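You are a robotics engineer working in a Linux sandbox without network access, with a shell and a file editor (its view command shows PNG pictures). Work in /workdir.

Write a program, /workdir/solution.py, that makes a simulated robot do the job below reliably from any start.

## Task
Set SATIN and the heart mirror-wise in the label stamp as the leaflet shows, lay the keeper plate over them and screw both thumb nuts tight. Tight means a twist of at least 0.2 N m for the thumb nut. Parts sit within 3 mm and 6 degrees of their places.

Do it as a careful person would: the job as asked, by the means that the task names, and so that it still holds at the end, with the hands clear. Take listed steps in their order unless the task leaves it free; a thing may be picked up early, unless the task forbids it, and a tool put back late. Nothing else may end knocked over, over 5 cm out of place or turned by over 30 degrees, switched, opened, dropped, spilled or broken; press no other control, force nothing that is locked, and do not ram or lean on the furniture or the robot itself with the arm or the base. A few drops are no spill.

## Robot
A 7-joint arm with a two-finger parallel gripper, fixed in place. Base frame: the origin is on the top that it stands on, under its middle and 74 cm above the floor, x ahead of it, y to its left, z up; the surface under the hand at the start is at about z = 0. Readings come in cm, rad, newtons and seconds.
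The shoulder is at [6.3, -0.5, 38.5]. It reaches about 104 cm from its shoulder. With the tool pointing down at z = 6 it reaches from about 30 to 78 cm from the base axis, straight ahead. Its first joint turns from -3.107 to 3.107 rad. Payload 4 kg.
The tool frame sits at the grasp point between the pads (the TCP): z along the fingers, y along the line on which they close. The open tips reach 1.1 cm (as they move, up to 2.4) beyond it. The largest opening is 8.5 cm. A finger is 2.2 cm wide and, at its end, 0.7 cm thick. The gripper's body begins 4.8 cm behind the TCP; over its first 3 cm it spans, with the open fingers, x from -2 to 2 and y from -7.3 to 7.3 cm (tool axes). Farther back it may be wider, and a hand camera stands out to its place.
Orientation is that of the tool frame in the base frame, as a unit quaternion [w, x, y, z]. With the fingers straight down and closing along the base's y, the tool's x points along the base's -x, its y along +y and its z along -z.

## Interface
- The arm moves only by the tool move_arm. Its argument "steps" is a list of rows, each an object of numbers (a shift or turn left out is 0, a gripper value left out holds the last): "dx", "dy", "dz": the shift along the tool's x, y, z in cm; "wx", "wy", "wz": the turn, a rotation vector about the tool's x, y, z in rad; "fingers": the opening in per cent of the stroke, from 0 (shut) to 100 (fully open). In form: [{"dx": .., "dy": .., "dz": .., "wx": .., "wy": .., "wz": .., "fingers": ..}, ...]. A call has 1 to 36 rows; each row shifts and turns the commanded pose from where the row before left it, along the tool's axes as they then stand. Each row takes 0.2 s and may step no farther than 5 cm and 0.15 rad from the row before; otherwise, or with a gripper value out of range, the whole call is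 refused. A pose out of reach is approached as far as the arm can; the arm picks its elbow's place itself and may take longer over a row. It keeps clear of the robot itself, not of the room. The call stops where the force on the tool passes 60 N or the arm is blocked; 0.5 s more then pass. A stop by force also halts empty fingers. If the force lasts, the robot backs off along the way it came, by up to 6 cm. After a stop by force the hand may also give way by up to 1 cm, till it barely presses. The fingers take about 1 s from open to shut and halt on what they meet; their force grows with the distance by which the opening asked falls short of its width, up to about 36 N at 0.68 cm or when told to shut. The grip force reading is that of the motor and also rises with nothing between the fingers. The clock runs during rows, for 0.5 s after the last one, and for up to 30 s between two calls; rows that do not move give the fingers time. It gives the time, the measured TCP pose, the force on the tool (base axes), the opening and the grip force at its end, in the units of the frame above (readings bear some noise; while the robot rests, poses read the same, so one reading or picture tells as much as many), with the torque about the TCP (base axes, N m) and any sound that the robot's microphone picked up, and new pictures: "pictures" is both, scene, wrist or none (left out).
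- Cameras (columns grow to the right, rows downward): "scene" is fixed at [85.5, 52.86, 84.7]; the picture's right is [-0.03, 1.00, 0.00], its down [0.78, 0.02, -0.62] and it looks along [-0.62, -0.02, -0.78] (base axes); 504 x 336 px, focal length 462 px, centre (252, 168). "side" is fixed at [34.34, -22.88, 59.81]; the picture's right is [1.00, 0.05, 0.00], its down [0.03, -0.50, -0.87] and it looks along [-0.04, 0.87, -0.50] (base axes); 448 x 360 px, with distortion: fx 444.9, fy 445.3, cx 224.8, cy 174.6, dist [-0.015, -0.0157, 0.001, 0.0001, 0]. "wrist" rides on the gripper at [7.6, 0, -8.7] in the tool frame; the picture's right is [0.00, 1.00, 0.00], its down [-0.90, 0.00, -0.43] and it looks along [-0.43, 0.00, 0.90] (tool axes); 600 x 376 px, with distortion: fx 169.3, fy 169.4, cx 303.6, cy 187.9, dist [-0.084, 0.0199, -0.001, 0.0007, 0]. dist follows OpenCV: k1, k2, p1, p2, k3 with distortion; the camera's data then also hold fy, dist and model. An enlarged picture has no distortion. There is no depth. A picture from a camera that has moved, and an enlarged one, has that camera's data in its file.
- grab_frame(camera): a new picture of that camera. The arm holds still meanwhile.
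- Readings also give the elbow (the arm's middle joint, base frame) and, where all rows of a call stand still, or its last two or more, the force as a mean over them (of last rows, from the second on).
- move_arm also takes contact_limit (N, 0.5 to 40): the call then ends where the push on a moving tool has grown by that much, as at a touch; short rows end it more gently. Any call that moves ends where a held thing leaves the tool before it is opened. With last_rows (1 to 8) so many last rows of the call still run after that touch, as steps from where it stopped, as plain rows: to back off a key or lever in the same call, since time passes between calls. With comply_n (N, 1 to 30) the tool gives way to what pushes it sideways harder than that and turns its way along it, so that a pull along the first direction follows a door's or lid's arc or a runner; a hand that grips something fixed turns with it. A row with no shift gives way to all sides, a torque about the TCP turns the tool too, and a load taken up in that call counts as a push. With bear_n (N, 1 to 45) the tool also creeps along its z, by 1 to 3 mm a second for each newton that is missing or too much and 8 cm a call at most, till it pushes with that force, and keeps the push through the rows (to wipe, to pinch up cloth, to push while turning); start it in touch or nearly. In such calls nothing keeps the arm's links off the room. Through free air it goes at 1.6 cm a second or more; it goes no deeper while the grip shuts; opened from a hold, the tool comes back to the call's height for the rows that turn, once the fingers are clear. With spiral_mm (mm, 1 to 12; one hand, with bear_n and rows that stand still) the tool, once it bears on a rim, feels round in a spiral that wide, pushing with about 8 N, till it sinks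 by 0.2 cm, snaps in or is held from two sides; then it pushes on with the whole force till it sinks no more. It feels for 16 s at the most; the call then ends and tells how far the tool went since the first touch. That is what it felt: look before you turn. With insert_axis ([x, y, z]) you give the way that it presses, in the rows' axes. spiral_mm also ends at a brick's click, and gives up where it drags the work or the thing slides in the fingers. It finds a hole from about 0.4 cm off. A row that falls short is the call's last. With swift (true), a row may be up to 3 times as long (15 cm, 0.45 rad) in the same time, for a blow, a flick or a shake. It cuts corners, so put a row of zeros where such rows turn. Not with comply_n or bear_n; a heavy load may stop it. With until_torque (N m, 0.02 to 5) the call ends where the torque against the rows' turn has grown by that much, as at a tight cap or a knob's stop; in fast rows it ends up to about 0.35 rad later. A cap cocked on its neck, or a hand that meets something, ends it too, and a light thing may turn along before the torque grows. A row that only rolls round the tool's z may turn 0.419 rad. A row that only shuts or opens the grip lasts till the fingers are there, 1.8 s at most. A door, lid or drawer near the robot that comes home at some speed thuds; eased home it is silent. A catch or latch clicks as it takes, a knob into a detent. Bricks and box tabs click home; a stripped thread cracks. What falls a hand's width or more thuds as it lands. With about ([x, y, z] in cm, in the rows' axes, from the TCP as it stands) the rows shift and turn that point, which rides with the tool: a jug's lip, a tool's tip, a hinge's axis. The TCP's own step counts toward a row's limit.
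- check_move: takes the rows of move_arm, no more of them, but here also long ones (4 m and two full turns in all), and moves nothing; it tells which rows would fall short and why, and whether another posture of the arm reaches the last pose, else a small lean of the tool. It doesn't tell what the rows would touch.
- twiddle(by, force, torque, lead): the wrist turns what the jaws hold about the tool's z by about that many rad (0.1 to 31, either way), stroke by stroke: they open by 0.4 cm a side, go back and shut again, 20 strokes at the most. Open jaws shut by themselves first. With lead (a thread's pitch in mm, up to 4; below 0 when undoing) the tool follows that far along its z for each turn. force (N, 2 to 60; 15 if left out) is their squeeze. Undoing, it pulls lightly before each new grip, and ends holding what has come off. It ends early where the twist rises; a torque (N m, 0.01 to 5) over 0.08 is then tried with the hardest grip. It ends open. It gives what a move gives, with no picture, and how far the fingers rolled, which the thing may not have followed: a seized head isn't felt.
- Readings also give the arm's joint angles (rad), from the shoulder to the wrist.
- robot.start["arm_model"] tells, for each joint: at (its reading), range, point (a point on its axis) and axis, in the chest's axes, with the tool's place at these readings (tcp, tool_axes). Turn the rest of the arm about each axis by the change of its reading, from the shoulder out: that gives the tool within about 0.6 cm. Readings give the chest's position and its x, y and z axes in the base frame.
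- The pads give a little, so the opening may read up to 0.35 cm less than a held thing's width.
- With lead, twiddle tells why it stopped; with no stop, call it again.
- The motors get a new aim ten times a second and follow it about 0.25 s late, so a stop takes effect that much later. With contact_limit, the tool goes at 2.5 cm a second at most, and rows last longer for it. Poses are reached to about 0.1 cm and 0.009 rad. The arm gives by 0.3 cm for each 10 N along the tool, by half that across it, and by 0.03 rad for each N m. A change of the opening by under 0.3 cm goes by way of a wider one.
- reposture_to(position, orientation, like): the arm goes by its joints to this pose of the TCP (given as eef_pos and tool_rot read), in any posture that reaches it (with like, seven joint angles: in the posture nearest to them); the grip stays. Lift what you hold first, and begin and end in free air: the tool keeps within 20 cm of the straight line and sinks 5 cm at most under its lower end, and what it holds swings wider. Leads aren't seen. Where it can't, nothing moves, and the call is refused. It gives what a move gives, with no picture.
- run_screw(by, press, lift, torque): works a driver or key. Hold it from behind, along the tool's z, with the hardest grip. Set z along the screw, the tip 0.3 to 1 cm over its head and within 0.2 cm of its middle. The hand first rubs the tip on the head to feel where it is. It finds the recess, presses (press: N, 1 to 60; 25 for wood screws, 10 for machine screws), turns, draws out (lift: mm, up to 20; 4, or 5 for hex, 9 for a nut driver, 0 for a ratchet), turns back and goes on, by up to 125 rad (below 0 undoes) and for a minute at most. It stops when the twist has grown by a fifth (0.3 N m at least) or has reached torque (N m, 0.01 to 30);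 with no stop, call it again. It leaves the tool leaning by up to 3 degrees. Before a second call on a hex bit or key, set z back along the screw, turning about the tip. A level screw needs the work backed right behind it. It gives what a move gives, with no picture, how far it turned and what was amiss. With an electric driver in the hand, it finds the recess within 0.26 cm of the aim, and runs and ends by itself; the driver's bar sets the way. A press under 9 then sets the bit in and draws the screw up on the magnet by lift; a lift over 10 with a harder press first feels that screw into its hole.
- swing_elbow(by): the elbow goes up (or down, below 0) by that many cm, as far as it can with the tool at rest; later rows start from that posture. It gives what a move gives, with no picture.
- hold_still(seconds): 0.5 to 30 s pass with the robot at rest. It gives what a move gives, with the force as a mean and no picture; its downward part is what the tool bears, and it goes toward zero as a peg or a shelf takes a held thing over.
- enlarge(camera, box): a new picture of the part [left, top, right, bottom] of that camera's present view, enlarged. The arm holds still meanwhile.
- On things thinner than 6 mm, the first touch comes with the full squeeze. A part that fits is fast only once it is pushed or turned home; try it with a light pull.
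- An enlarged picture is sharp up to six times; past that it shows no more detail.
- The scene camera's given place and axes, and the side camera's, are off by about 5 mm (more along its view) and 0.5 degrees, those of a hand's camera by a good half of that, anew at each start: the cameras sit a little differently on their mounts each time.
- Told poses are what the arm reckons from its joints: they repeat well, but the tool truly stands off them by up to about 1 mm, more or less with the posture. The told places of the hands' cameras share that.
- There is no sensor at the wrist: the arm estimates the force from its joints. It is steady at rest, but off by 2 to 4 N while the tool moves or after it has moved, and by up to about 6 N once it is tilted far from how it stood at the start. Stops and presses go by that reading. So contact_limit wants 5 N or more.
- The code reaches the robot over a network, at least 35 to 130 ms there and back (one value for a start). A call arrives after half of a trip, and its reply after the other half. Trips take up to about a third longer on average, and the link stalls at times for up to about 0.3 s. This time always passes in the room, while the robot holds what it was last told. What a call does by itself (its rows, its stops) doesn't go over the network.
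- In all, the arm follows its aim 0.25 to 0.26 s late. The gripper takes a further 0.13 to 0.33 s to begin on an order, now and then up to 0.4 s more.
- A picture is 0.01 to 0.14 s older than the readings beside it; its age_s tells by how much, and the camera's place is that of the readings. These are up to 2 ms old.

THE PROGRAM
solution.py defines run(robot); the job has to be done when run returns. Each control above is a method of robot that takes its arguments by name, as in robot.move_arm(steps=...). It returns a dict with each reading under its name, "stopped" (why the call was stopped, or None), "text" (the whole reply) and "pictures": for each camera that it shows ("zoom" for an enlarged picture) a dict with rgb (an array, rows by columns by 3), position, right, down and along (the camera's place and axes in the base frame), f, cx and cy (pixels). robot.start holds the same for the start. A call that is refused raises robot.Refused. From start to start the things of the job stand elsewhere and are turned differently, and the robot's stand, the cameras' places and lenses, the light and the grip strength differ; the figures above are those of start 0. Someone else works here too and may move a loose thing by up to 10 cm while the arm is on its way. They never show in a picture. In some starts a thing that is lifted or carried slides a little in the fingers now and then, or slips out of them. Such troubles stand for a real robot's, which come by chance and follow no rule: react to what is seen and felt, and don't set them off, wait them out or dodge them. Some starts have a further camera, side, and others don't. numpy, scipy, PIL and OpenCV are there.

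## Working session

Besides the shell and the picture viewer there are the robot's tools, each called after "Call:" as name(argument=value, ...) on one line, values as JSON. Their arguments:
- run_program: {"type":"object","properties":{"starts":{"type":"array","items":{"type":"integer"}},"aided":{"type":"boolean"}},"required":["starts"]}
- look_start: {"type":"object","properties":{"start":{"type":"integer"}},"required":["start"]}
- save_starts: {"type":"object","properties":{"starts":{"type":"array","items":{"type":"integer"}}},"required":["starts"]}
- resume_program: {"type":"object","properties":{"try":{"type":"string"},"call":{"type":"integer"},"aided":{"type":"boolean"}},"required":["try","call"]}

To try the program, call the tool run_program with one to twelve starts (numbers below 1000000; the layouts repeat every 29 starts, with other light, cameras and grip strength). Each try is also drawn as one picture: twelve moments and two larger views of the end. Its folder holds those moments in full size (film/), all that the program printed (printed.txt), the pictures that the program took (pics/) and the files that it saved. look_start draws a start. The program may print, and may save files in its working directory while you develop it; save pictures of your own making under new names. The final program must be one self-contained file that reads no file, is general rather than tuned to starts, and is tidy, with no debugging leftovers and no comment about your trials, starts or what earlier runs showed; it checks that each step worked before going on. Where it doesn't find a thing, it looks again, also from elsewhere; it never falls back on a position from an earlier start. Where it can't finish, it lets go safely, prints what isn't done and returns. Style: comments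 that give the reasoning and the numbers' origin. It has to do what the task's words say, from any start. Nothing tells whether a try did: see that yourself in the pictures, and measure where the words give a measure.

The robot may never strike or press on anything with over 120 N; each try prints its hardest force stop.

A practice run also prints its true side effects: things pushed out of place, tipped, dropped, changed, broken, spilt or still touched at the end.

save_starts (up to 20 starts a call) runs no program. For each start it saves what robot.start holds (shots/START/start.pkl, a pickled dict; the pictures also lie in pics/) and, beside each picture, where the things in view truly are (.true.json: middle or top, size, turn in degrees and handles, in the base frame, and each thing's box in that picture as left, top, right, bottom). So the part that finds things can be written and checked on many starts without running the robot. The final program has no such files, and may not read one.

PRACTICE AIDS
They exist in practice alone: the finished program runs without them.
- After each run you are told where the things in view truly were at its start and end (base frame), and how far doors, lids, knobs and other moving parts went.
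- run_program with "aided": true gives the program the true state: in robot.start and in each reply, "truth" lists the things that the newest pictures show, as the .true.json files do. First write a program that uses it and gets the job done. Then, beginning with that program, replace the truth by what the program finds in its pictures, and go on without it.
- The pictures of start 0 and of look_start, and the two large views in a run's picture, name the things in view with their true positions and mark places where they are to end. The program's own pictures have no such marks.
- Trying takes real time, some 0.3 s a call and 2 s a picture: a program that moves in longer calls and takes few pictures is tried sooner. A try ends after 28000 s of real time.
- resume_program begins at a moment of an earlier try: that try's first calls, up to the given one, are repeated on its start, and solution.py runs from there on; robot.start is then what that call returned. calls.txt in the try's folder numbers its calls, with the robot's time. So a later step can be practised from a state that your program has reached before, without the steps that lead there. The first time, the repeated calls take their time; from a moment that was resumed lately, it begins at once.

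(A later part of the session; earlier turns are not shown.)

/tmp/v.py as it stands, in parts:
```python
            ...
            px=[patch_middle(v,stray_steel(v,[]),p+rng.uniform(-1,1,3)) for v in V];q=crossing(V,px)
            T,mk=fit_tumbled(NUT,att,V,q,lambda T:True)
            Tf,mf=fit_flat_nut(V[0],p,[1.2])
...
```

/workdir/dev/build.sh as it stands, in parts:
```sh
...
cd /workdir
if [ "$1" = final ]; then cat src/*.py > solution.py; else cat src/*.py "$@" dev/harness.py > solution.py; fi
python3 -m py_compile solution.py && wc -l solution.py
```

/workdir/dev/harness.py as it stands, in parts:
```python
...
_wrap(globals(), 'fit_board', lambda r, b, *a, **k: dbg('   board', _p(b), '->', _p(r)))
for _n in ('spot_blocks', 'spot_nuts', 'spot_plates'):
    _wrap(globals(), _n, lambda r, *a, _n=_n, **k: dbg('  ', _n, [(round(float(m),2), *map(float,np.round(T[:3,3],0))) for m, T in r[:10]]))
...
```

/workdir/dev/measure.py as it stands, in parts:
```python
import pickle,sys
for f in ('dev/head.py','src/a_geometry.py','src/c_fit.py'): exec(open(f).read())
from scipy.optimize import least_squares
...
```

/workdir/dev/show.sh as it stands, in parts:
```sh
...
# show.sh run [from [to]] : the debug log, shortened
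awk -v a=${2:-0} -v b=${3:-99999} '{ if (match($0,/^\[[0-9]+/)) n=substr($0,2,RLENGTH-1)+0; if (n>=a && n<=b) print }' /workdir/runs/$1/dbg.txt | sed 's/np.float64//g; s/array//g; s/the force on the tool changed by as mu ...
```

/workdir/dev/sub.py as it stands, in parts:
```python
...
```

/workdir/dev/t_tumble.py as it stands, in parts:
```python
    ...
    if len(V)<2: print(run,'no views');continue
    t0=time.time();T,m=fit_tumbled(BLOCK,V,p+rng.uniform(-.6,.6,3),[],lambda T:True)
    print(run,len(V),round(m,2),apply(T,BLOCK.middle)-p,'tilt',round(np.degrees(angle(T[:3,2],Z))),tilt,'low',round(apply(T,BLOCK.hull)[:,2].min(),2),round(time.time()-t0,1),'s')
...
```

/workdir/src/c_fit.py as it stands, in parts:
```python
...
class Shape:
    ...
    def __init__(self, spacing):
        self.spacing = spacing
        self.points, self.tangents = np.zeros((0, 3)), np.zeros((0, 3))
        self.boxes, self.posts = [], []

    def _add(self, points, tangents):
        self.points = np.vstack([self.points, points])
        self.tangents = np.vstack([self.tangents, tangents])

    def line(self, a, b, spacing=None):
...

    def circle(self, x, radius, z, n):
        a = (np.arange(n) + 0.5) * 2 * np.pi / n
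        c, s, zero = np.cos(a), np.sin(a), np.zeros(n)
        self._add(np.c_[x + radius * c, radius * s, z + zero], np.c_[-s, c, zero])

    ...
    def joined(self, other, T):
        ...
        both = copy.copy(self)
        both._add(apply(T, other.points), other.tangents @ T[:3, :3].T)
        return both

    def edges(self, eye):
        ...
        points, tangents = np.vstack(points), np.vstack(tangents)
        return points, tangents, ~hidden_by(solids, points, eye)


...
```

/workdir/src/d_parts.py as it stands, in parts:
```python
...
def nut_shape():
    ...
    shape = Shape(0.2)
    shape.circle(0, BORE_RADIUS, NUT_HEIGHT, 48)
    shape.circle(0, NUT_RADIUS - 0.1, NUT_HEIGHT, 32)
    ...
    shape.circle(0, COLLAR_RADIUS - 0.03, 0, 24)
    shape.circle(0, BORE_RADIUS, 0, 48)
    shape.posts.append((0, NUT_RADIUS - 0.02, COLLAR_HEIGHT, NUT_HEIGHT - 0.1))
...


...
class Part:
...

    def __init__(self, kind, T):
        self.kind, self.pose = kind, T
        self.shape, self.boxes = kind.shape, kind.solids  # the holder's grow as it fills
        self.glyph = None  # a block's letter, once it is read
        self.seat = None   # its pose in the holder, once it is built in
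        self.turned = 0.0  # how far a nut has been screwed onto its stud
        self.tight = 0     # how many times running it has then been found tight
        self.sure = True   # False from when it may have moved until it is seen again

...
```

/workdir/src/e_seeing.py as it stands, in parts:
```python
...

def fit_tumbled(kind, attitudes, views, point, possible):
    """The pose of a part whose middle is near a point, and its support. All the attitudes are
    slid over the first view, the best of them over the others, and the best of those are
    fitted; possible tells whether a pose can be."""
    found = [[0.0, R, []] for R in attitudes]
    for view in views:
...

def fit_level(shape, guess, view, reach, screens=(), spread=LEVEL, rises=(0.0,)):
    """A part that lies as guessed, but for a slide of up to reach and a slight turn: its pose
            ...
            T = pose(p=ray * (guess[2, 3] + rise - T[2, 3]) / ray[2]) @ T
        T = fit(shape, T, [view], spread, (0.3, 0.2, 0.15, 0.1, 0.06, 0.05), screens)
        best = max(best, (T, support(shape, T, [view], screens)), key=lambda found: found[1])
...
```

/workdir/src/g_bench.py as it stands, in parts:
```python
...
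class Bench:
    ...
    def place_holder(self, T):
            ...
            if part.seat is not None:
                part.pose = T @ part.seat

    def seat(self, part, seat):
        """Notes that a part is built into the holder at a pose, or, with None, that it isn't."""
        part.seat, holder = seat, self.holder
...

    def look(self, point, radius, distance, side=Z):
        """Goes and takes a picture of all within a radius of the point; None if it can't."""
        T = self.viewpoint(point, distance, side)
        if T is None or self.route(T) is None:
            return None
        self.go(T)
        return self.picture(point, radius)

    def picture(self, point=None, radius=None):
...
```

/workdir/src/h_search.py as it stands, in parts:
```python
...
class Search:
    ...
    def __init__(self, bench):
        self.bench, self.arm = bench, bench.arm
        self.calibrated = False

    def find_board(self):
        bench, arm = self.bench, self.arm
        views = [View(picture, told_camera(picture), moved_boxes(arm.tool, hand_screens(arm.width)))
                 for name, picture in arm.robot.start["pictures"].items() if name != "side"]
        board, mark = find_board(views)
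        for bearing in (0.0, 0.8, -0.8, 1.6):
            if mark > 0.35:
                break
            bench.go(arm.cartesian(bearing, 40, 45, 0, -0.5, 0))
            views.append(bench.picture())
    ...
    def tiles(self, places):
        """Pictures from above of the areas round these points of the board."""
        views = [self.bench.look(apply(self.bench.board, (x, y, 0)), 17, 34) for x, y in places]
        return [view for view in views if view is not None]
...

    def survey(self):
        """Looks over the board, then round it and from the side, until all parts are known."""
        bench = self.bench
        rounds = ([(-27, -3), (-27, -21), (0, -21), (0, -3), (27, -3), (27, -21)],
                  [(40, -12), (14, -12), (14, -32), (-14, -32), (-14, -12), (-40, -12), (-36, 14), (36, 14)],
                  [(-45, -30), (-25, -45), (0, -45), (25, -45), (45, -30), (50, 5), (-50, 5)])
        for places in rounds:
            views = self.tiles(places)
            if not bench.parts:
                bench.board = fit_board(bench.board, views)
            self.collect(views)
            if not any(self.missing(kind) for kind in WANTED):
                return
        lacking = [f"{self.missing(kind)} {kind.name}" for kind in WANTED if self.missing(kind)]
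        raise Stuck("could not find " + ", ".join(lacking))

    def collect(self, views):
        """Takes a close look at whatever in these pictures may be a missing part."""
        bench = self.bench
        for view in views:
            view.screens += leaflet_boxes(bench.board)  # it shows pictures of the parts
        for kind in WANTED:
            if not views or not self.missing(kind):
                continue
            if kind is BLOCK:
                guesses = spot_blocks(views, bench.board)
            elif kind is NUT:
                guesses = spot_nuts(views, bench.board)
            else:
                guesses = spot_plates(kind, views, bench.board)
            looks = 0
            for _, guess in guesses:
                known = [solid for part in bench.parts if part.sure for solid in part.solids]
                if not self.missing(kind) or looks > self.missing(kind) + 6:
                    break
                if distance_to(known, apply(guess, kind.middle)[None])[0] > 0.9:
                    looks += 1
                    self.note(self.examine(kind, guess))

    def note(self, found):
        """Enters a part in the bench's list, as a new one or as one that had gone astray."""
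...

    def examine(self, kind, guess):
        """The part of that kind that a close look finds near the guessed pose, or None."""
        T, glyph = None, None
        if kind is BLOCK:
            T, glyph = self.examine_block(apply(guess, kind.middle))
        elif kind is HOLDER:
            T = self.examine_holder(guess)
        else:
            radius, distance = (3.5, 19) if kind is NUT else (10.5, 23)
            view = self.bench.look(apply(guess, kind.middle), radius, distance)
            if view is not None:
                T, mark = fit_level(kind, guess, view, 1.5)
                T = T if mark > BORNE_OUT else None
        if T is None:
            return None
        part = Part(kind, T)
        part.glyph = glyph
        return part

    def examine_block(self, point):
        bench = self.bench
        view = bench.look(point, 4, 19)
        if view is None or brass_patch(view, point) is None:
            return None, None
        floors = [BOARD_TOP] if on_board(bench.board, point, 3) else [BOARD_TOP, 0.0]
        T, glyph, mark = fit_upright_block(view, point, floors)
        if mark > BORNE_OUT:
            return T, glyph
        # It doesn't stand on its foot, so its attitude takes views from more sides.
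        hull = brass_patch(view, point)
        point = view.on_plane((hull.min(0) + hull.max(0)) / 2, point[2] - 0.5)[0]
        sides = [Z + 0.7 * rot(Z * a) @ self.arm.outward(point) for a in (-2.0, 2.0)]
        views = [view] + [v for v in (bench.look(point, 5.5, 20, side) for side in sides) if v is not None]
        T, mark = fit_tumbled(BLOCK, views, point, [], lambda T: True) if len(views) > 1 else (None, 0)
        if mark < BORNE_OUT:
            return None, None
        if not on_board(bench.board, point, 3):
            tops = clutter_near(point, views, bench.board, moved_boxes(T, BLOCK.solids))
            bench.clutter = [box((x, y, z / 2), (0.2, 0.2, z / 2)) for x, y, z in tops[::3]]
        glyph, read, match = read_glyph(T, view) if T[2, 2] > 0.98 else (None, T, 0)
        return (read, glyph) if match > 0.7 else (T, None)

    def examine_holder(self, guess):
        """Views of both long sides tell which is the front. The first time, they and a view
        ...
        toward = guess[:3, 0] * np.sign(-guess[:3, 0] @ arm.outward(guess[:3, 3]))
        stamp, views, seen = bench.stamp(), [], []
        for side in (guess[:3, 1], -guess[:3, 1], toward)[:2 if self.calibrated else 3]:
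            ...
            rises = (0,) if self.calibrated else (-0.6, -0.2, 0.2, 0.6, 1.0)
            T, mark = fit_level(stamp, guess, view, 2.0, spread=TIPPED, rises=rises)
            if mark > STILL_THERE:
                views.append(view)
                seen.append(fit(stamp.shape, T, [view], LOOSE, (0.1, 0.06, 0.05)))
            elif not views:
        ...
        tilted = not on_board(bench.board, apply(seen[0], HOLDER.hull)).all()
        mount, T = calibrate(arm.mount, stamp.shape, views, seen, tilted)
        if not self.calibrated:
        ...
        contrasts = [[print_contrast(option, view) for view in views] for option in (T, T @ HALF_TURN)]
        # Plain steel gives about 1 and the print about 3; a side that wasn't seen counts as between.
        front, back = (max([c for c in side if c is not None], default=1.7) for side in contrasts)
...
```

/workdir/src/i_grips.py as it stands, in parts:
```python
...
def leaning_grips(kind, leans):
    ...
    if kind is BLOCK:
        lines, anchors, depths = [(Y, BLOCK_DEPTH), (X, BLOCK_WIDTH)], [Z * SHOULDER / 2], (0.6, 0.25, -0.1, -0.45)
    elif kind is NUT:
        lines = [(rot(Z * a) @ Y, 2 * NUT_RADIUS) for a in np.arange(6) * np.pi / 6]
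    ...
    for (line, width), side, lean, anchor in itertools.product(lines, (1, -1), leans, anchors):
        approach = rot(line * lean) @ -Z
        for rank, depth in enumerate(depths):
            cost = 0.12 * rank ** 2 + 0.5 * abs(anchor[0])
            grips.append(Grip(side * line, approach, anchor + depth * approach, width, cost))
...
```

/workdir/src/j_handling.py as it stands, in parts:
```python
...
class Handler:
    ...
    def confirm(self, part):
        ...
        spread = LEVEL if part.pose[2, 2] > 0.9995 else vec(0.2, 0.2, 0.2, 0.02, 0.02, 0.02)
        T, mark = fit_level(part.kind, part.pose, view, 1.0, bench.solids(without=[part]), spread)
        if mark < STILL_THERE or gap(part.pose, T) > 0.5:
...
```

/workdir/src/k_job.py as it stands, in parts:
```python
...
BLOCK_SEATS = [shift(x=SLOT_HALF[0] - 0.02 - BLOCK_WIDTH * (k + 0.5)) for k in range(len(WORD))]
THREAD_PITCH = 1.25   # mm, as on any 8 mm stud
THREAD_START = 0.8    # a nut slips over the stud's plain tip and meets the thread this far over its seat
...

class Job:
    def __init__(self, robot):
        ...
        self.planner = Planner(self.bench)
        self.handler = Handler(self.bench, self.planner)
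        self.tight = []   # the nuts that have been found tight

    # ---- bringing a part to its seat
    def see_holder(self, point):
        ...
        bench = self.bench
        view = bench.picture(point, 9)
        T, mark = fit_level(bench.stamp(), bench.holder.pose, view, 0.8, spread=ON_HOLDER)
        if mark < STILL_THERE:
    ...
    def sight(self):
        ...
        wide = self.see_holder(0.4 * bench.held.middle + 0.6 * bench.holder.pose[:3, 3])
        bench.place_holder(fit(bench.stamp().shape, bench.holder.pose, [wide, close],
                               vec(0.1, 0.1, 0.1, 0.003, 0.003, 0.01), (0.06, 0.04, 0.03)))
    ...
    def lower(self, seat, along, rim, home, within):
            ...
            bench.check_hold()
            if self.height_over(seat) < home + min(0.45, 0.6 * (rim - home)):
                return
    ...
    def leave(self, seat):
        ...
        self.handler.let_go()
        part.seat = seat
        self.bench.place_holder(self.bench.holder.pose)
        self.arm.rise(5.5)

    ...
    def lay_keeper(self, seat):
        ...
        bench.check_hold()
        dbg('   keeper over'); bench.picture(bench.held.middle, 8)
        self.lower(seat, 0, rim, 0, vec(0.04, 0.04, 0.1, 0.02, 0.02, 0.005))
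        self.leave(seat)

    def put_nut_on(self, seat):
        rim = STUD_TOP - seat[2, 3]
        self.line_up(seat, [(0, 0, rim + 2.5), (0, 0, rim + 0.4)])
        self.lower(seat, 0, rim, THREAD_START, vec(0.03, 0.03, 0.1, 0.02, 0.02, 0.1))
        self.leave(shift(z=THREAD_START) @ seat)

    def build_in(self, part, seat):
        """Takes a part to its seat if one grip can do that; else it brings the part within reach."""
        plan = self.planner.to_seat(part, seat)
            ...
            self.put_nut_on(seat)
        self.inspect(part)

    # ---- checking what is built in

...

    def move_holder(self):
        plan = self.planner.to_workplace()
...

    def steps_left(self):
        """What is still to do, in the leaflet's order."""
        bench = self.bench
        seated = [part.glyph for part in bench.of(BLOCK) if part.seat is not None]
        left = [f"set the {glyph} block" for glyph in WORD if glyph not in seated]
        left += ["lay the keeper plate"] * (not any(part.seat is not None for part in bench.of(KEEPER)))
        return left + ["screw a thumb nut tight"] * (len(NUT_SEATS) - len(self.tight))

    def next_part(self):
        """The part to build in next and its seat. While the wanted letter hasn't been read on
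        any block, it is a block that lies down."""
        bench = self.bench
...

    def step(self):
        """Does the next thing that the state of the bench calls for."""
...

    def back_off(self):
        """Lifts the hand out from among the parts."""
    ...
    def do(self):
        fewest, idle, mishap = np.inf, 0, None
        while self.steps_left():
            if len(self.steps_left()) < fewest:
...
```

View /workdir/dev/a.png

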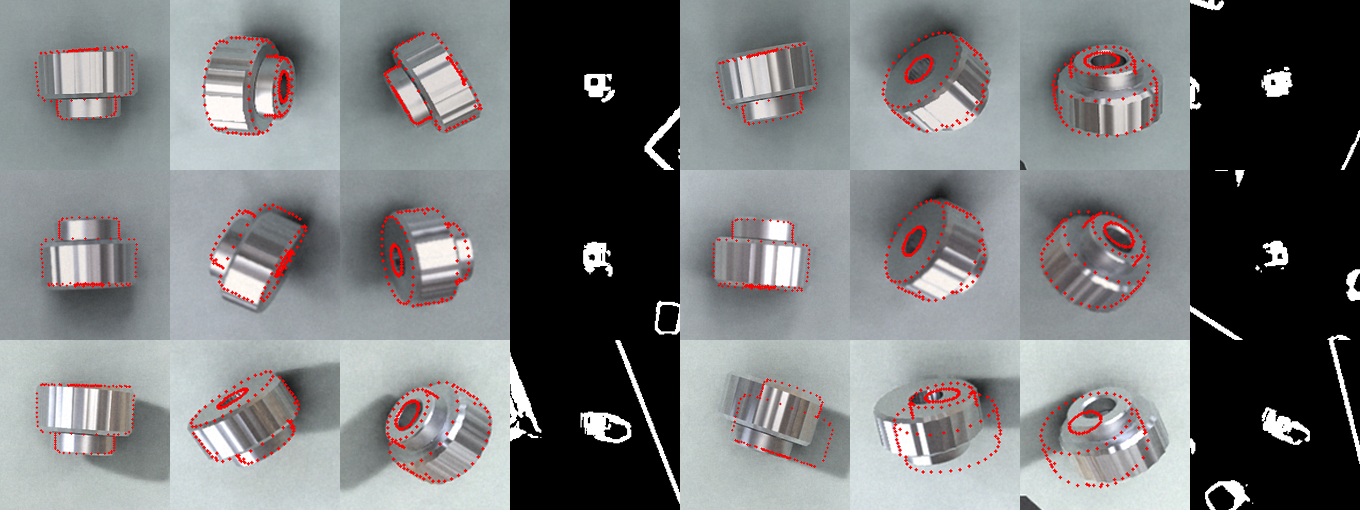

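```bash
cd /workdir && python3 - <<'EOF'
import sys,re; sys.path.insert(0,'/workdir/dev')
from sub import sub
sub('src/c_fit.py','''        self.points, self.tangents = np.zeros((0, 3)), np.zeros((0, 3))
        self.boxes, self.posts = [], []

    def _add(self, points, tangents):
        self.points = np.vstack([self.points, points])
        self.tangents = np.vstack([self.tangents, tangents])
''','''        self.points, self.tangents, self.facing = np.zeros((0, 3)), np.zeros((0, 3)), np.zeros(0)
        self.boxes, self.posts = [], []

    def _add(self, points, tangents, facing=0):
        self.points = np.vstack([self.points, points])
        self.tangents = np.vstack([self.tangents, tangents])
        self.facing = np.r_[self.facing, np.zeros(len(points)) + facing]
''')
sub('src/c_fit.py','''    def circle(self, x, radius, z, n):
''','''    def circle(self, x, radius, z, n, facing=0):
        """facing is 1 for the rim of a hole in a top face and -1 for one in an underside."""
''')
sub('src/c_fit.py','np.c_[-s, c, zero])','np.c_[-s, c, zero], facing)')
sub('src/c_fit.py','other.tangents @ T[:3, :3].T)','other.tangents @ T[:3, :3].T, other.facing)')
sub('src/c_fit.py','''        return points, tangents, ~hidden_by(solids, points, eye)''','''        shown = ~hidden_by(solids, points, eye)
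        # A hole shows only where its face is seen from 0.3 rad above it or more.
        shown[:len(self.facing)] &= self.facing * unit(eye - self.points.mean(0))[2] >= 0.3 * np.abs(self.facing)
        return points, tangents, shown''')
sub('src/d_parts.py','shape.circle(0, BORE_RADIUS, NUT_HEIGHT, 48)','shape.circle(0, BORE_RADIUS, NUT_HEIGHT, 48, facing=1)')
sub('src/d_parts.py','shape.circle(0, BORE_RADIUS, 0, 48)','shape.circle(0, BORE_RADIUS, 0, 48, facing=-1)')
EOF
python3 /tmp/v.py | sed 's/np.float64//g' | cut -c1-110
cat > /tmp/w.py <<'EOF'
exec(open('/workdir/dev/lib.py').read())
# upright nuts: support, collar support
for run in ('014_start0','014_start17','014_start19','014_start15','014_start6','014_start22','014_start27','014_start1','014_start3'):
    out=[]
    for m in re.finditer(r'\[(\d+) \d+s\] examine thumb nut \[(.*?)\] -> (\w+)',open(f'/workdir/runs/{run}/dbg.txt').read()):
        n=int(m.group(1));p=np.array(m.group(2).split(),float)+0.8*Z
        v=load(run,only=[n])
        if not v or n>330: continue
        v=v[0];T,mk=fit_flat_nut(v,p,[1.2])
        F=fit(NUT.shape,(T if T[2,2]>0 else T@NUT_FLIP)@NUT_FLIP,[v],LEVEL,(0.1,0.06,0.05))
        real=any('nut' in t['name'] and np.linalg.norm(t['centre']-p)<1.5 and t['tilt']<5 for t in v.truth)
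        out.append(f"{'' if real else 'FALSE'}{mk:.2f}/{support(ring(COLLAR_RADIUS-0.03),F,[v]):.2f}")
    print(run,*out)
EOF
python3 /tmp/w.py
```

```text
014_start0 q [ 0.085  0.102 -0.01 ] 0.53 [0.052 0.006 0.144] tilt 89 2.8 flat 0.33 [((0.09), (0.3)), ((0.09), 
014_start0 q [ 0.081 -0.12   0.078] 0.57 [-0.041 -0.068  0.15 ] tilt 89 2.9 flat 0.24 [((0.09), (0.3)), ((0.09
014_start17 q [-0.024 -0.066  0.079] 0.57 [ 0.054 -0.025 -0.023] tilt 90 2.8 flat 0.39 [((0.09), (0.1)), ((0.0
014_start17 q [-0.119 -0.319  0.041] 0.62 [-0.084 -0.074  0.082] tilt 90 2.8 flat 0.23 [((0.09), (0.2)), ((0.0
014_start19 q [-0.246 -0.519  0.149] 0.63 [ 0.107 -0.037  0.163] tilt 91 2.9 flat 0.35 [((0.09), (0.2)), ((0.0
014_start19 q [-0.261 -0.517  0.221] 0.41 [ 0.353 -0.166 -0.051] tilt 49 2.9 flat 0.29 [((0.09), (0.3)), ((0.0
014_start0 0.78/0.00 0.85/0.00
014_start17 0.84/0.00 0.84/0.00
014_start19 0.74/0.00 0.81/0.00
014_start15 0.76/0.00 0.78/0.00
014_start6 0.81/0.00 0.84/0.00 0.81/0.00
014_start22 0.76/0.00 0.87/0.00 0.73/0.00
014_start27 0.87/0.00 0.85/0.00 0.87/0.00 0.90/0.00
014_start1 0.75/0.00 0.75/0.00
014_start3 0.67/0.00 0.75/0.00 0.77/0.00
```

```bash
cd /workdir && cat > /tmp/w.py <<'EOF'
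exec(open('/workdir/dev/lib.py').read())
p=vec(38.5,16.5,2.45);V=load('014_start19',only=range(98,110))[1:4]
best=[]
for yaw in np.arange(72)*np.pi/36:
    T=pose(rot(Z*yaw)@rot(Y*np.pi/2),p)@shift(*-NUT.middle)
    T=fit(NUT.shape,T,V,LOOSE,(0.3,0.25,0.2,0.15,0.1,0.06),slack=0.1)
    Ts=[fit(NUT.shape,T,[v],NEAR,(0.2,0.1,0.06)) for v in V]
    ms=[support(NUT.shape,S,[v]) for S,v in zip(Ts,V)]
    best.append((np.mean(ms),ms,T,yaw))
best.sort(key=lambda b:-b[0])
for b in best[:5]: print(np.round(b[1],2),apply(b[2],NUT.middle)-p,np.degrees(angle(b[2][:3,2],Z)).round(),np.degrees(b[3]))
T=best[0][2]
q=p+vec(-0.261,-0.517,0.221)
for v in V:
    bs=edge_windows(v,q,NUT.size,1.4)
    ms=[bs(*outline(NUT.shape,pose(R,q)@shift(*-NUT.middle),v)[2:])[0] for R in Rotation.random(1000,random_state=0).as_matrix()]
    m,s=bs(*outline(NUT.shape,pose(T[:3,:3],q)@shift(*-NUT.middle),v)[2:]);print(round(m,3),np.round(np.sort(ms)[::-1][[0,10,100,500]],3),(v.project(q)[0]+s-v.project(apply(T,NUT.middle))[0])/v.scale(q))
sheet([crop(v,p,2.3,300,draw(NUT.shape,T,v)) for v in V],3)
EOF
python3 /tmp/w.py
```

```text
[0.54 0.73 0.56] [ 0.094 -0.089 -0.064] 89.0 325.0
[0.58 0.68 0.5 ] [ 0.108 -0.093 -0.101] 88.0 315.0
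[0.57 0.67 0.5 ] [ 0.106 -0.092 -0.104] 88.0 320.0
[0.59 0.69 0.46] [ 0.106 -0.089 -0.098] 88.0 305.0
[0.6  0.64 0.45] [ 0.109 -0.09  -0.112] 88.0 310.0
0.507 [0.466 0.422 0.377 0.331] [ 0.048 -0.   ]
0.555 [0.562 0.471 0.403 0.348] [-0.067  0.058]
0.573 [0.562 0.529 0.459 0.398] [0.106 0.038]
```

```bash
cd /workdir && python3 - <<'EOF'
import sys,re; sys.path.insert(0,'/workdir/dev')
from sub import sub
def between(f,a,b,new):
    f='/workdir/'+f;s=open(f).read();i=s.index(a);j=s.index(b,i) if b else len(s);open(f,'w').write(s[:i]+new+s[j:])
sub('src/e_seeing.py','def fit_tumbled(','''def attitudes(kind, guess):
    """The ways a part may lie after a fall: flat on one of its sides, or leaning on something."""
    if kind is KEEPER:
        steps = itertools.product(np.arange(-4, 5) * 0.12, np.arange(-7, 8) * 0.045, np.arange(-3, 4) * 0.04)
        return [rot(Z * (yaw_of(guess) + yaw)) @ rot(Y * pitch) @ rot(X * roll) for roll, pitch, yaw in steps]
    sides = [rot(axis * quarters * np.pi / 2) for axis, quarters in ((X, 0), (X, 1), (X, 2), (Y, 1))]
    lying = [rot(Z * yaw) @ side for side in sides for yaw in np.arange(72) * np.pi / 36]
    return lying + list(Rotation.random(6000 if kind is BLOCK else 1500, random_state=0).as_matrix())


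def fit_tumbled(''')
sub('src/e_seeing.py','''def fit_tumbled(kind, attitudes, views, point, possible):
    """The pose of a part whose middle is near a point, and its support. All the attitudes are
    slid over the first view, the best of them over the others, and the best of those are
    fitted; possible tells whether a pose can be."""
    found = [[0.0, R, []] for R in attitudes]''','''def fit_tumbled(kind, guess, views, point, possible):
    """The pose of a part whose middle is near a point, and its support. All its attitudes are
    slid over the first view, the best of them over the others, and the best of those are
    fitted; possible tells whether a pose can be."""
    found = [[0.0, R, []] for R in attitudes(kind, guess)]''')
between('src/h_search.py','    def survey(self):','    def note(','''    def survey(self):
        """Looks over the board, then round it, until all parts are known."""
        bench = self.bench
        rounds = ([(-27, -3), (-27, -21), (0, -21), (0, -3), (27, -3), (27, -21)],
                  [(40, -12), (14, -12), (14, -32), (-14, -32), (-14, -12), (-40, -12), (-36, 14), (36, 14)],
                  [(-45, -30), (-25, -45), (0, -45), (25, -45), (45, -30), (50, 5), (-50, 5)])
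        for places in rounds:
            views = self.tiles(places)
            if not bench.parts:
                bench.board = fit_board(bench.board, views)
            self.collect(views)
            if not any(self.missing(kind) for kind in WANTED):
                return
        lacking = ", ".join(f"{self.missing(kind)} {kind.name}" for kind in WANTED if self.missing(kind))
        self.failures += 1
        # What is missing may be hidden by a part that is no longer where it was last seen.
        bench.doubt(bench.board[:3, 3], np.inf)
        raise (Mishap if self.failures < 3 else Stuck)(f"could not find {lacking}")

    def guesses(self, kind, views):
        """Poses at which these pictures may show a part of that kind, the likeliest first."""
        bench, board = self.bench, self.bench.board
        if kind is HOLDER:
            found = spot_plates(bench.holder.shape if bench.of(HOLDER) else HOLDER.shape, [HOLDER.rest], views, board)
        elif kind is KEEPER:
            found = spot_plates(KEEPER.shape, [REST_HEIGHT + KEEPER_THICK, KEEPER_THICK], views, board)
        elif kind is BLOCK:
            # From straight above only a block's two shoulders are brass, which gives a mark of 0.08.
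            found = spot_patches(views, board, [self.stray(BLOCK, view) for view in views], 0.03)
        else:
            levels = [0.0] + [part.pose[2, 3] - BOARD_TOP for part in bench.of(KEEPER) if part.seat is not None]
            found = spot_nuts(views, board, levels)[:WANTED[NUT] + 2]
            found += spot_patches(views, board, [self.stray(NUT, view) for view in views], 0.03)
        return [T for _, T in found]

    def stray(self, kind, view):
        """The pixels of a view that may show a block or a nut that isn't accounted for."""
        if kind is NUT:
            return stray_steel(view, self.bench.known())
        return stray_brass(view, [solid for part in self.bench.of(BLOCK) if part.sure and part is not self.bench.held
                                  for solid in part.solids])

    def collect(self, views):
        """Takes a close look at whatever in these pictures may be a missing part."""
        bench = self.bench
        for view in views:
            view.screens += leaflet_boxes(bench.board)  # it shows pictures of the parts
        for kind in WANTED:
            looked = []
            for guess in self.guesses(kind, views) if views and self.missing(kind) else ():
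                if not self.missing(kind) or len(looked) > self.missing(kind) + 6:
                    break
                middle = apply(guess, kind.middle)
                # A small part may have fallen onto the holder; nothing else lies on top of others.
                others = [part for part in bench.parts if part.sure and not (
                    part.kind in (HOLDER, KEEPER) and kind in (BLOCK, NUT) and self.anything_fell)]
                if (distance_to([solid for part in others for solid in part.solids], middle[None])[0] > 0.6
                        and all(np.linalg.norm(middle - other) > 1.5 for other in looked)):
                    looked.append(middle)
                    self.note(self.examine(kind, guess))

''')
between('src/h_search.py','    def examine(self, kind, guess):','    def examine_holder(','''    def examine(self, kind, guess):
        """The part of that kind that a close look finds near the guessed pose, or None."""
        if kind is HOLDER:
            T = self.examine_holder(guess)
        elif kind is KEEPER:
            T = self.examine_keeper(guess)
        else:
            return self.examine_small(kind, apply(guess, kind.middle))
        return None if T is None else Part(kind, T)

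    def possible(self, kind, T):
        """Whether a part can lie like this: on something, and not inside anything."""
        middle, lowest = apply(T, kind.middle), apply(T, kind.hull)[:, 2].min()
        floors = self.bench.floors(middle)
        inside = distance_to(self.bench.known(), middle[None])[0] < (0.1 if kind is KEEPER else 0.4)
        return min(floors) - 0.5 < lowest < max(floors) + 1.3 and not inside

    def side_views(self, point, radius, distance):
        sides = [Z + 0.7 * rot(Z * (a + self.failures)) @ self.arm.outward(point) for a in (-2.0, 2.0)]
        views = [self.bench.look(point, radius, distance, side) for side in sides]
        return [view for view in views if view is not None]

    def examine_keeper(self, guess):
        point = apply(guess, KEEPER.middle)
        view = self.bench.look(point, 10.5, 23, self.above())
        if view is None:
            return None
        T, mark = fit_level(KEEPER.shape, flat(*guess[:3, 3], yaw_of(guess)), view, 1.5)
        # Leaning by 0.1 rad it still gets a support of 0.6 from above; lying level, 0.8 and more.
        if mark > 0.75 and self.possible(KEEPER, T):
            return T
        if mark < 0.3:
            return None
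        point = apply(T, KEEPER.middle)
        views = [view] + self.side_views(point, 11, 25)
        T, mark = fit_tumbled(KEEPER, T, views, point, functools.partial(self.possible, KEEPER))
        return T if mark > BORNE_OUT else None

    def examine_small(self, kind, point):
        """A block or nut that stands flat shows its pose from above; else it takes more views."""
        bench = self.bench
        for _ in range(2):
            view = bench.look(point, 4, 19, self.above())
            if view is None:
                return None
            if kind is NUT:
                T, mark = fit_flat_nut(view, point, bench.floors(point))
                if mark > BORNE_OUT and self.possible(NUT, T):
                    return Part(NUT, T)
            pixel = patch_middle(view, self.stray(kind, view), point)
            if pixel is None:
                return None
            point, before = view.on_plane(pixel, point[2])[0], point
            if np.linalg.norm(point - before) < 1.5:  # else the picture may cut it off
                break
        if kind is BLOCK:
            T, glyph, mark = fit_upright_block(view, pixel, bench.floors(point))
            if mark > BORNE_OUT and self.possible(BLOCK, T):
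                return Part(BLOCK, T, glyph)
        views, pixels = [view], [pixel]
        for side in self.side_views(point, 5.5, 20):
            pixel = patch_middle(side, self.stray(kind, side), point)
            if pixel is not None:
                views, pixels = views + [side], pixels + [pixel]
        if len(views) < 2:
            return None
        for view in views:
            view.screens += grown(bench.known(), -0.15)
        T, mark = fit_tumbled(kind, None, views, crossing(views, pixels), functools.partial(self.possible, kind))
        if mark < (BORNE_OUT if kind is BLOCK else STILL_THERE):  # steel on a grey board has fainter edges
            return None
        if not on_board(bench.board, point, 3):
            tops = clutter_near(point, views, bench.board, moved_boxes(T, kind.solids))
            bench.clutter += [box((x, y, z / 2), (0.2, 0.2, z / 2)) for x, y, z in tops[::3]]
        if kind is NUT:
            # Its spin is free; with y level, the fingers can close along it.
            return Part(NUT, T @ turn(Z * np.arctan2(T[2, 1], T[2, 0])))
        glyph, read, match = read_glyph(T, views[0]) if T[2, 2] > 0.98 else (None, T, 0)
        return Part(BLOCK, read, glyph) if match > 0.7 else Part(BLOCK, T)

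''')
sub('src/d_parts.py','''    def __init__(self, kind, T):
        self.kind, self.pose = kind, T''','''    def __init__(self, kind, T, glyph=None):
        self.kind, self.pose = kind, T''')
sub('src/d_parts.py','''        self.glyph = None  # a block's letter, once it is read
        self.seat = None   # its pose in the holder, once it is built in
        self.turned = 0.0  # how far a nut has been screwed onto its stud
        self.tight = 0     # how many times running it has then been found tight
        self.sure = True   # False from when it may have moved until it is seen again''','''        self.glyph = glyph  # a block's letter, once it is read
        self.sure = True    # False from when it may have moved until it is seen again
        self.seat = None    # its pose in the holder, once it is built in
        self.turned = 0.0   # how far a nut has been screwed onto its stud
        self.tight = 0      # how many times running it has then been found tight''')
sub('src/h_search.py','''        self.calibrated = False
''','''        self.calibrated = False
        self.failures = 0   # surveys that left something missing

    @property
    def anything_fell(self):
        return any(not part.sure for part in self.bench.parts)

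    def above(self):
        """The side to look from: straight above or, after a failed survey, where the glare differs."""
        return Z + 0.3 * bool(self.failures) * rot(Z * 2.1 * self.failures) @ X
''')
sub('src/h_search.py','(x, y, 0)), 17, 34) for x, y in places]','(x, y, 0)), 17, 34, self.above()) for x, y in places]')
sub('src/h_search.py','stamp, views, seen = bench.stamp(), [], []','shape, views, seen = bench.holder.shape if bench.of(HOLDER) else HOLDER.shape, [], []')
sub('src/h_search.py','fit_level(stamp, guess','fit_level(shape, guess')
sub('src/h_search.py','fit(stamp.shape, T,','fit(shape, T,')
sub('src/h_search.py','calibrate(arm.mount, stamp.shape,','calibrate(arm.mount, shape,')
sub('src/h_search.py','''        # Plain steel gives about 1 and the print about 3; a side that wasn't seen counts as between.''','''        # Plain steel gives under 1 and the print over 3; a side that wasn't seen counts as between.''')
sub('src/j_handling.py','fit_level(part.kind, part.pose, view','fit_level(part.shape, part.pose, view')
sub('src/j_handling.py','''        part.pose = T

    def pick''','''        part.pose = T
        bench.place_holder(bench.holder.pose)

    def pick''')
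sub('src/i_grips.py','''        lines, anchors, depths = [(Y, BLOCK_DEPTH), (X, BLOCK_WIDTH)], [Z * SHOULDER / 2], (0.6, 0.25, -0.1, -0.45)
''','''        lines, depths = [(Y, BLOCK_DEPTH), (X, BLOCK_WIDTH)], (0.6, 0.25, -0.1, -0.45)
        anchors = [vec(x, 0, SHOULDER / 2) for x in (0, -0.55, 0.55)]
''')
sub('src/i_grips.py','''        approach = rot(line * lean) @ -Z
        for rank, depth in enumerate(depths):''','''        approach = rot(line * lean) @ -Z
        # A grip may be set off from the middle along the pads, but not across them.
        for rank, depth in enumerate(depths if anchor @ line == 0 else ()):''')

# ---- the job
between('src/k_job.py','THREAD_PITCH = ','class Job:','''THREAD_PITCH = 0.125   # as on any 8 mm stud
THREAD_START = 0.75    # a nut slips over the stud's plain tip and meets the thread this far over its seat
RUN_DOWN = 34.0        # rad: this leaves a nut 0.07 cm short of its seat
TIGHT = 0.3            # N m: half as much again as asked, since the torque is only an estimate
PATIENCE = 14          # steps in a row that may bring the job no further
ON_HOLDER = vec(0.5, 0.5, 0.1, 0.005, 0.005, 0.1)   # how far the holder may be from where it was last seen


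''')
sub('src/k_job.py','        self.tight = []   # the nuts that have been found tight\n','')
sub('src/k_job.py','''        view = bench.picture(point, 9)
        T, mark = fit_level(bench.stamp(), bench.holder.pose''','''        view = bench.picture(point, 9)
        T, mark = fit_level(bench.holder.shape, bench.holder.pose''')
sub('src/k_job.py','fit(bench.stamp().shape, bench.holder.pose','fit(bench.holder.shape, bench.holder.pose')
sub('src/k_job.py','if self.height_over(seat) < home + min(0.45, 0.6 * (rim - home)):','''# The height reads up to 0.3 too much; what a part can catch on is 0.55 up or more.
            if self.height_over(seat) < home + 0.42:''')
sub('src/k_job.py','''        part.seat = seat
        self.bench.place_holder(self.bench.holder.pose)
        self.arm.rise(5.5)''','''        self.bench.seat(part, seat)
        self.arm.rise(5.5)''')
sub('src/k_job.py',"        dbg('   keeper over'); bench.picture(bench.held.middle, 8)\n",'')
between('src/k_job.py','    def put_nut_on(','    def build_in(','''    def put_nut_on(self, seat):
        rim, nut = STUD_TOP - seat[2, 3], self.bench.held
        self.line_up(seat, [(0, 0, rim + 2.5), (0, 0, rim + 0.4)])
        self.lower(seat, 0, rim, THREAD_START, vec(0.03, 0.03, 0.1, 0.02, 0.02, 0.1))
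        nut.turned, nut.tight = 0.0, 0
        self.leave(shift(z=THREAD_START) @ seat)

''')
between('src/k_job.py','        self.inspect(part)\n\n    # ---- checking','    def move_holder(','''        self.unchecked = part.kind is not NUT

    # ---- checking what is built in

    def screens_for(self, part):
        """What may hide a part that is built in: the other such parts and the rails."""
        bench = self.bench
        return moved_boxes(bench.holder.pose, HOLDER.shape.boxes[1:]) + [
            solid for other in bench.parts if other.seat is not None and other is not part for solid in other.solids]

    def sits_right(self, part, view):
        """Whether a view shows a block or the keeper plate in its seat, and a block's glyph as it should be."""
        screens = self.screens_for(part)
        T, mark = fit_level(part.shape, part.pose, view, 0.5, screens, vec(0.3, 0.3, 0.1, 0.03, 0.03, 0.1))
        off = np.abs(twist_between(part.pose, T))
        dbg('   seated', part, round(mark, 2), twist_between(part.pose, T), read_glyph(T, view)[::2] if part.kind is BLOCK else '')
        if part.kind is BLOCK:
            glyph, read, match = read_glyph(T, view)
            if match > 0.8 and (glyph != part.glyph or (read[:3, 1] @ T[:3, 1] < 0 and glyph not in SAME_UPSIDE_DOWN)):
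                return False
        # The task allows 0.3 cm and 0.1 rad; along the slot the row's play comes on top of that.
        tilt = 0.08 if part.kind is BLOCK else 0.03
        return mark > STILL_THERE and np.all(off < (0.35, 0.22, 0.3, 0.08, tilt, 0.08))

    def check_seats(self):
        """Looks at the row, or at the keeper plate once that is on. What doesn't sit right as seen
        from either side counts as loose again, and so does all that was set after it."""
        bench = self.bench
        row = sorted((part for part in bench.of(BLOCK) if part.seat is not None), key=lambda part: -part.seat[0, 3])
        suspects = [part for part in bench.of(KEEPER) if part.seat is not None] or row
        inward = bench.holder.pose[:3, 1] * np.sign(-bench.holder.pose[:3, 1] @ bench.board[:3, 1])
        for side in (inward, -inward, bench.holder.pose[:3, 0]):
            if suspects and bench.go_to_look(bench.holder.middle, 18, Z + 0.4 * side):
                view = self.see_holder(bench.holder.middle)
                if suspects[0].kind is BLOCK:
                    view = bench.picture(np.mean([part.middle for part in suspects], 0), 2 + 0.7 * len(row))
                suspects = [part for part in suspects if not self.sits_right(part, view)]
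        self.unchecked = False
        if suspects:
            for part in row[row.index(suspects[0]):] if suspects[0] in row else suspects:
                bench.seat(part, None)
                part.sure = False
            raise Mishap(f"the {suspects[0]} doesn't sit right")

    def nut_gap(self, nut):
        """How far a nut stands over its seat, from where the line of sight to its top passes the
        stud's axis; None if it isn't seen on its stud."""
        bench = self.bench
        self.see_holder(bench.holder.middle)
        view = bench.picture(nut.middle, NUT.frame)
        T, mark = fit_level(NUT.shape, nut.pose, view, 0.8, self.screens_for(nut))
        eye, top = apply(inv(bench.holder.pose), [view.eye, apply(T, Z * NUT_HEIGHT)]) - nut.seat[:3, 3] * (1, 1, 0)
        ray = top - eye
        nearest = eye - ray * (eye[:2] @ ray[:2]) / (ray[:2] @ ray[:2])
        dbg('   nut gap', round(mark, 2), nearest - Z * (NUT_HEIGHT + NUT_SEATS[0][2, 3]), 'expected', round(nut.seat[2, 3] - NUT_SEATS[0][2, 3], 2), [t['centre'][2] - 6.1 for t in _R.last_truth if 'nut' in t['name'] and np.linalg.norm(t['centre'] - nut.middle) < 2] if hasattr(_R, 'last_truth') else '')
        if mark < STILL_THERE or np.linalg.norm(nearest[:2]) > 0.3:
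            return None
        return nearest[2] - NUT_HEIGHT - NUT_SEATS[0][2, 3]

    # ---- the nuts

    def note_turn(self, nut, turned):
        nut.turned = turned
        height = NUT_SEATS[0][2, 3] + max(THREAD_START - THREAD_PITCH * turned / (2 * np.pi), 0)
        self.bench.seat(nut, shift(z=height - nut.seat[2, 3]) @ nut.seat)

    def over_nut(self, nut, grip, roll):
        """The tool pose for turning a nut, right on its stud's axis, with about that roll."""
        poses = [flat(*nut.pose[:3, 3], a) @ grip.tool for a in np.arange(24) * np.pi / 12]
        return min(poses, key=lambda T: abs(self.arm.polar(T)[5] - roll))

    def turn_nut(self, nut):
        """Takes a nut anew and turns it on, for a minute at most. The plate rests on the blocks,
        between the studs, so one nut alone would lever its far end up: both are first run down to
        just over the plate, and then take short turns by turns."""
        bench, arm = self.bench, self.arm
        grip = Grip(Y, -Z, Z * NUT_GRIP, 2 * NUT_RADIUS)
        seen = None
        for roll in (np.clip(arm.roll, -2, 2), 1.0, -1.0):
            if seen is None:
                bench.go(shift(z=5.5) @ self.over_nut(nut, grip, roll), grip.width + 1)
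                seen = self.nut_gap(nut)
        if seen is None and nut.turned < np.pi:
            bench.seat(nut, None)
            nut.sure = False
            raise Mishap("the thumb nut isn't on its stud")
        # The gap is seen to about 0.15 cm. A much larger one than expected means that turns were lost.
        if seen is not None and seen > nut.seat[2, 3] - NUT_SEATS[0][2, 3] + 0.35:
            nut.tight = 0
            self.note_turn(nut, max((THREAD_START - seen + 0.15) * 2 * np.pi / THREAD_PITCH, 0))
        T = self.over_nut(nut, grip, arm.roll)
        arm.follow([shift(z=2) @ T])
        if arm.feel_to(T) and gap(arm.tool, T) > 0.25:
            bench.holder.sure = False
            raise Mishap("the fingers met something on the way to the thumb nut")
        arm.settle(T, vec(0.04, 0.04, 0.08, 0.015, 0.015, 0.1))
        by = min(RUN_DOWN - nut.turned, 31) if nut.turned < RUN_DOWN - 1 else 5.0
        stopped = arm.take(arm.robot.twiddle(by=float(by), torque=TIGHT, lead=10 * THREAD_PITCH)) or ""
        rolled = abs(arm.reply["fingers rolled"])
        dbg('   twiddle', rolled, arm.reply['strokes'], stopped, 'dz', round(arm.tool[2, 3] - T[2, 3], 2), 'xy', (arm.tool - T)[:2, 3], round(nut.turned + rolled, 1), arm.reply['torque'])
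        self.note_turn(nut, nut.turned + rolled)
        nut.tight = nut.tight + 1 if "rose to the torque" in stopped else 0
        arm.rise(5.5)

''')
sub('src/k_job.py','''        self.handler = Handler(self.bench, self.planner)
''','''        self.handler = Handler(self.bench, self.planner)
        self.unchecked = False   # whether what is built in has to be looked at again
''')
sub('src/g_bench.py','''    def look(self, point, radius, distance, side=Z):
        """Goes and takes a picture of all within a radius of the point; None if it can't."""
        T = self.viewpoint(point, distance, side)
        if T is None or self.route(T) is None:
            return None
        self.go(T)
        return self.picture(point, radius)
''','''    def go_to_look(self, point, distance, side):
        """Takes the camera to a viewpoint, and tells whether there was one."""
        T = self.viewpoint(point, distance, side)
        if T is None or self.route(T) is None:
            return False
        self.go(T)
        return True

    def look(self, point, radius, distance, side):
        """Goes and takes a picture of all within a radius of the point; None if it can't."""
        return self.picture(point, radius) if self.go_to_look(point, distance, side) else None
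''')
between('src/k_job.py','    def steps_left(','    def next_part(','''    def steps_left(self):
        """What is still to do, in the leaflet's order."""
        seated = [part for part in self.bench.parts if part.seat is not None]
        nuts = [part for part in seated if part.kind is NUT]
        left = [f"set the {glyph} block" for glyph in WORD if all(part.glyph != glyph for part in seated)]
        left += ["lay the keeper plate"] * all(part.kind is not KEEPER for part in seated)
        left += ["put a thumb nut on"] * (len(NUT_SEATS) - len(nuts))
        # A stop by torque counts once a second one, after the other nut's turn, has borne it out.
        return left + ["screw a thumb nut tight"] * (len(NUT_SEATS) - sum(nut.tight > 1 for nut in nuts))

''')
between('src/k_job.py','    def step(self):','    def back_off(','''    def in_the_way(self):
        """Loose parts that lie on the holder, the one farthest from the row's start first."""
        holder = self.bench.holder
        places = {part: apply(inv(holder.pose), part.middle) for part in self.bench.parts
                  if part.seat is None and part is not holder}
        return sorted((part for part, place in places.items() if np.all(np.abs(place[:2]) < BASE_HALF)),
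                      key=lambda part: places[part][0])

    def holder_is_ready(self):
        """An empty holder has to lie well; one that is partly filled is only moved if it must be."""
        T = self.bench.holder.pose
        if any(part.seat is not None for part in self.bench.parts):
            return self.planner.workable(T, -1)
        return self.planner.workable(T, 0) and T[2, 2] > np.cos(0.012)

    def step(self):
        """Does the next thing that the state of the bench calls for."""
        bench = self.bench
        astray = [part for part in bench.parts if not part.sure]
        nuts = [nut for nut in bench.of(NUT) if nut.seat is not None]
        if bench.board is None:
            self.search.find_board()
        elif astray:
            self.unchecked |= astray[0].kind is HOLDER
            self.search.locate(astray[0])
        elif any(self.search.missing(kind) for kind in WANTED):
            self.search.survey()
        elif bench.held is not None:
            self.handler.empty_hand()
        elif self.in_the_way():
            self.handler.bring_in(self.in_the_way()[0])
        elif not self.holder_is_ready():
            self.move_holder()
        elif self.unchecked:
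            self.check_seats()
        elif any(nut.turned < RUN_DOWN - 1 for nut in nuts):
            self.turn_nut(min(nuts, key=lambda nut: nut.turned))
        elif len(nuts) == len(NUT_SEATS):
            self.turn_nut(min(nuts, key=lambda nut: (nut.tight, nut.turned)))
            self.unchecked = not self.steps_left()
        else:
            self.build_in(*self.next_part())

''')
sub('src/k_job.py','        while self.steps_left():','        while self.steps_left() or self.unchecked:')
sub('dev/harness.py',"""for _n in ('spot_blocks', 'spot_nuts', 'spot_plates'):""","""for _n in ('spot_patches', 'spot_nuts', 'spot_plates'):""")
sub('dev/harness.py',"""yaw {best[1]['yaw']} tilt {best[1]['tilt']}\"""","""yaw {best[1].get('yaw')} tilt {best[1].get('tilt')}\"""")
sub('dev/harness.py',"""_wrap(globals(), 'fit_tumbled',""","""_wrap(globals(), 'fit_flat_nut', lambda r, *a, **k: dbg('   flat nut', _p(r[0]), round(r[1],2), _M[-2:]))
_wrap(globals(), 'fit_tumbled',""")
EOF
sed -i 's/T,mk=fit_tumbled(NUT,att,V/T,mk=fit_tumbled(NUT,None,V/' /tmp/v.py; python3 /tmp/v.py | sed 's/np.float64//g' | cut -c1-110
sed -i 's/fit_tumbled(BLOCK,V,p+rng.uniform(-.6,.6,3),\[\],lambda/fit_tumbled(BLOCK,None,V,p+rng.uniform(-.6,.6,3),lambda/' dev/t_tumble.py; python3 dev/t_tumble.py
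cat > /tmp/w.py <<'EOF'
exec(open('/workdir/dev/lib.py').read())
V=load('012_start2',only=range(205,222));print([v.i for v in V])
for v in V:
    t=[t for t in v.truth if 'keeper' in t['name']]
    if not t: continue
    t=t[0];g=flat(*t['centre'][:2],2.9,np.radians(t['yaw']));T,m=fit_level(KEEPER.shape,g,v,1.5);print(v.i,t['centre'],t['yaw'],t['tilt'],round(m,2),round(v.scale(g[:3,3]),1))
EOF
python3 /tmp/w.py
```

```text
014_start0 q [ 0.085  0.102 -0.01 ] 0.53 [0.052 0.006 0.144] tilt 89 3.4 flat 0.33 [((0.09), (0.3)), ((0.09), 
014_start0 q [ 0.081 -0.12   0.078] 0.64 [-0.054 -0.066  0.185] tilt 91 3.4 flat 0.24 [((0.09), (0.3)), ((0.09
014_start17 q [-0.024 -0.066  0.079] 0.62 [ 0.041 -0.014  0.012] tilt 91 3.4 flat 0.39 [((0.09), (0.1)), ((0.0
014_start17 q [-0.119 -0.319  0.041] 0.59 [-0.066 -0.078  0.035] tilt 89 3.3 flat 0.23 [((0.09), (0.2)), ((0.0
014_start19 q [-0.246 -0.519  0.149] 0.64 [ 0.111 -0.039  0.179] tilt 90 3.3 flat 0.35 [((0.09), (0.2)), ((0.0
014_start19 q [-0.261 -0.517  0.221] 0.64 [ 0.108 -0.096 -0.017] tilt 89 3.5 flat 0.29 [((0.09), (0.3)), ((0.0
010_start16 3 0.85 [-1.504  0.837 -0.141] tilt 92 [] low 1.04 4.6 s
010_start16 3 0.85 [ 0.049  0.048 -0.118] tilt 89 [] low 1.05 4.4 s
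010_start16 3 0.86 [ 0.025  0.056 -0.153] tilt 89 [] low 1.02 4.7 s
012_start7 3 0.73 [ 0.055 -0.033  0.123] tilt 1 [] low 1.29 4.5 s
012_start7 3 0.82 [ 0.129  0.046 -0.04 ] tilt 89 [] low 1.13 4.7 s
012_start7 3 0.8 [ 0.083  0.019 -0.026] tilt 88 [] low 1.12 4.4 s
011_start2 3 0.57 [ 0.513  0.12  -0.019] tilt 90 [] low 1.15 4.6 s
009_start5 3 0.81 [ 0.056  0.107 -0.097] tilt 80 [80] low -0.19 4.4 s
009_start10 3 0.56 [ 0.04  -0.033 -0.008] tilt 58 [58] low -0.1 4.7 s
009_start13 3 0.69 [ 0.007 -0.1   -0.019] tilt 67 [66] low -0.03 4.4 s
009_start18 3 0.71 [ 0.031  0.034 -0.134] tilt 68 [68] low -0.11 4.6 s
009_start23 3 0.73 [ 0.016 -0.019 -0.051] tilt 70 [68] low -0.1 4.7 s
[207, 209, 211, 213, 215, 219]
207 [48.7, -0.7, 2.6] -150.0 7 0.68 18.3
209 [48.7, -0.7, 2.6] -150.0 7 0.83 11.0
211 [48.7, -0.7, 2.6] -150.0 7 0.75 17.4
213 [48.7, -0.7, 2.6] -150.0 7 0.78 16.5
215 [48.7, -0.7, 2.6] -150.0 7 0.61 22.7
219 [48.7, -0.7, 2.6] -150.0 7 0.6 23.0
```

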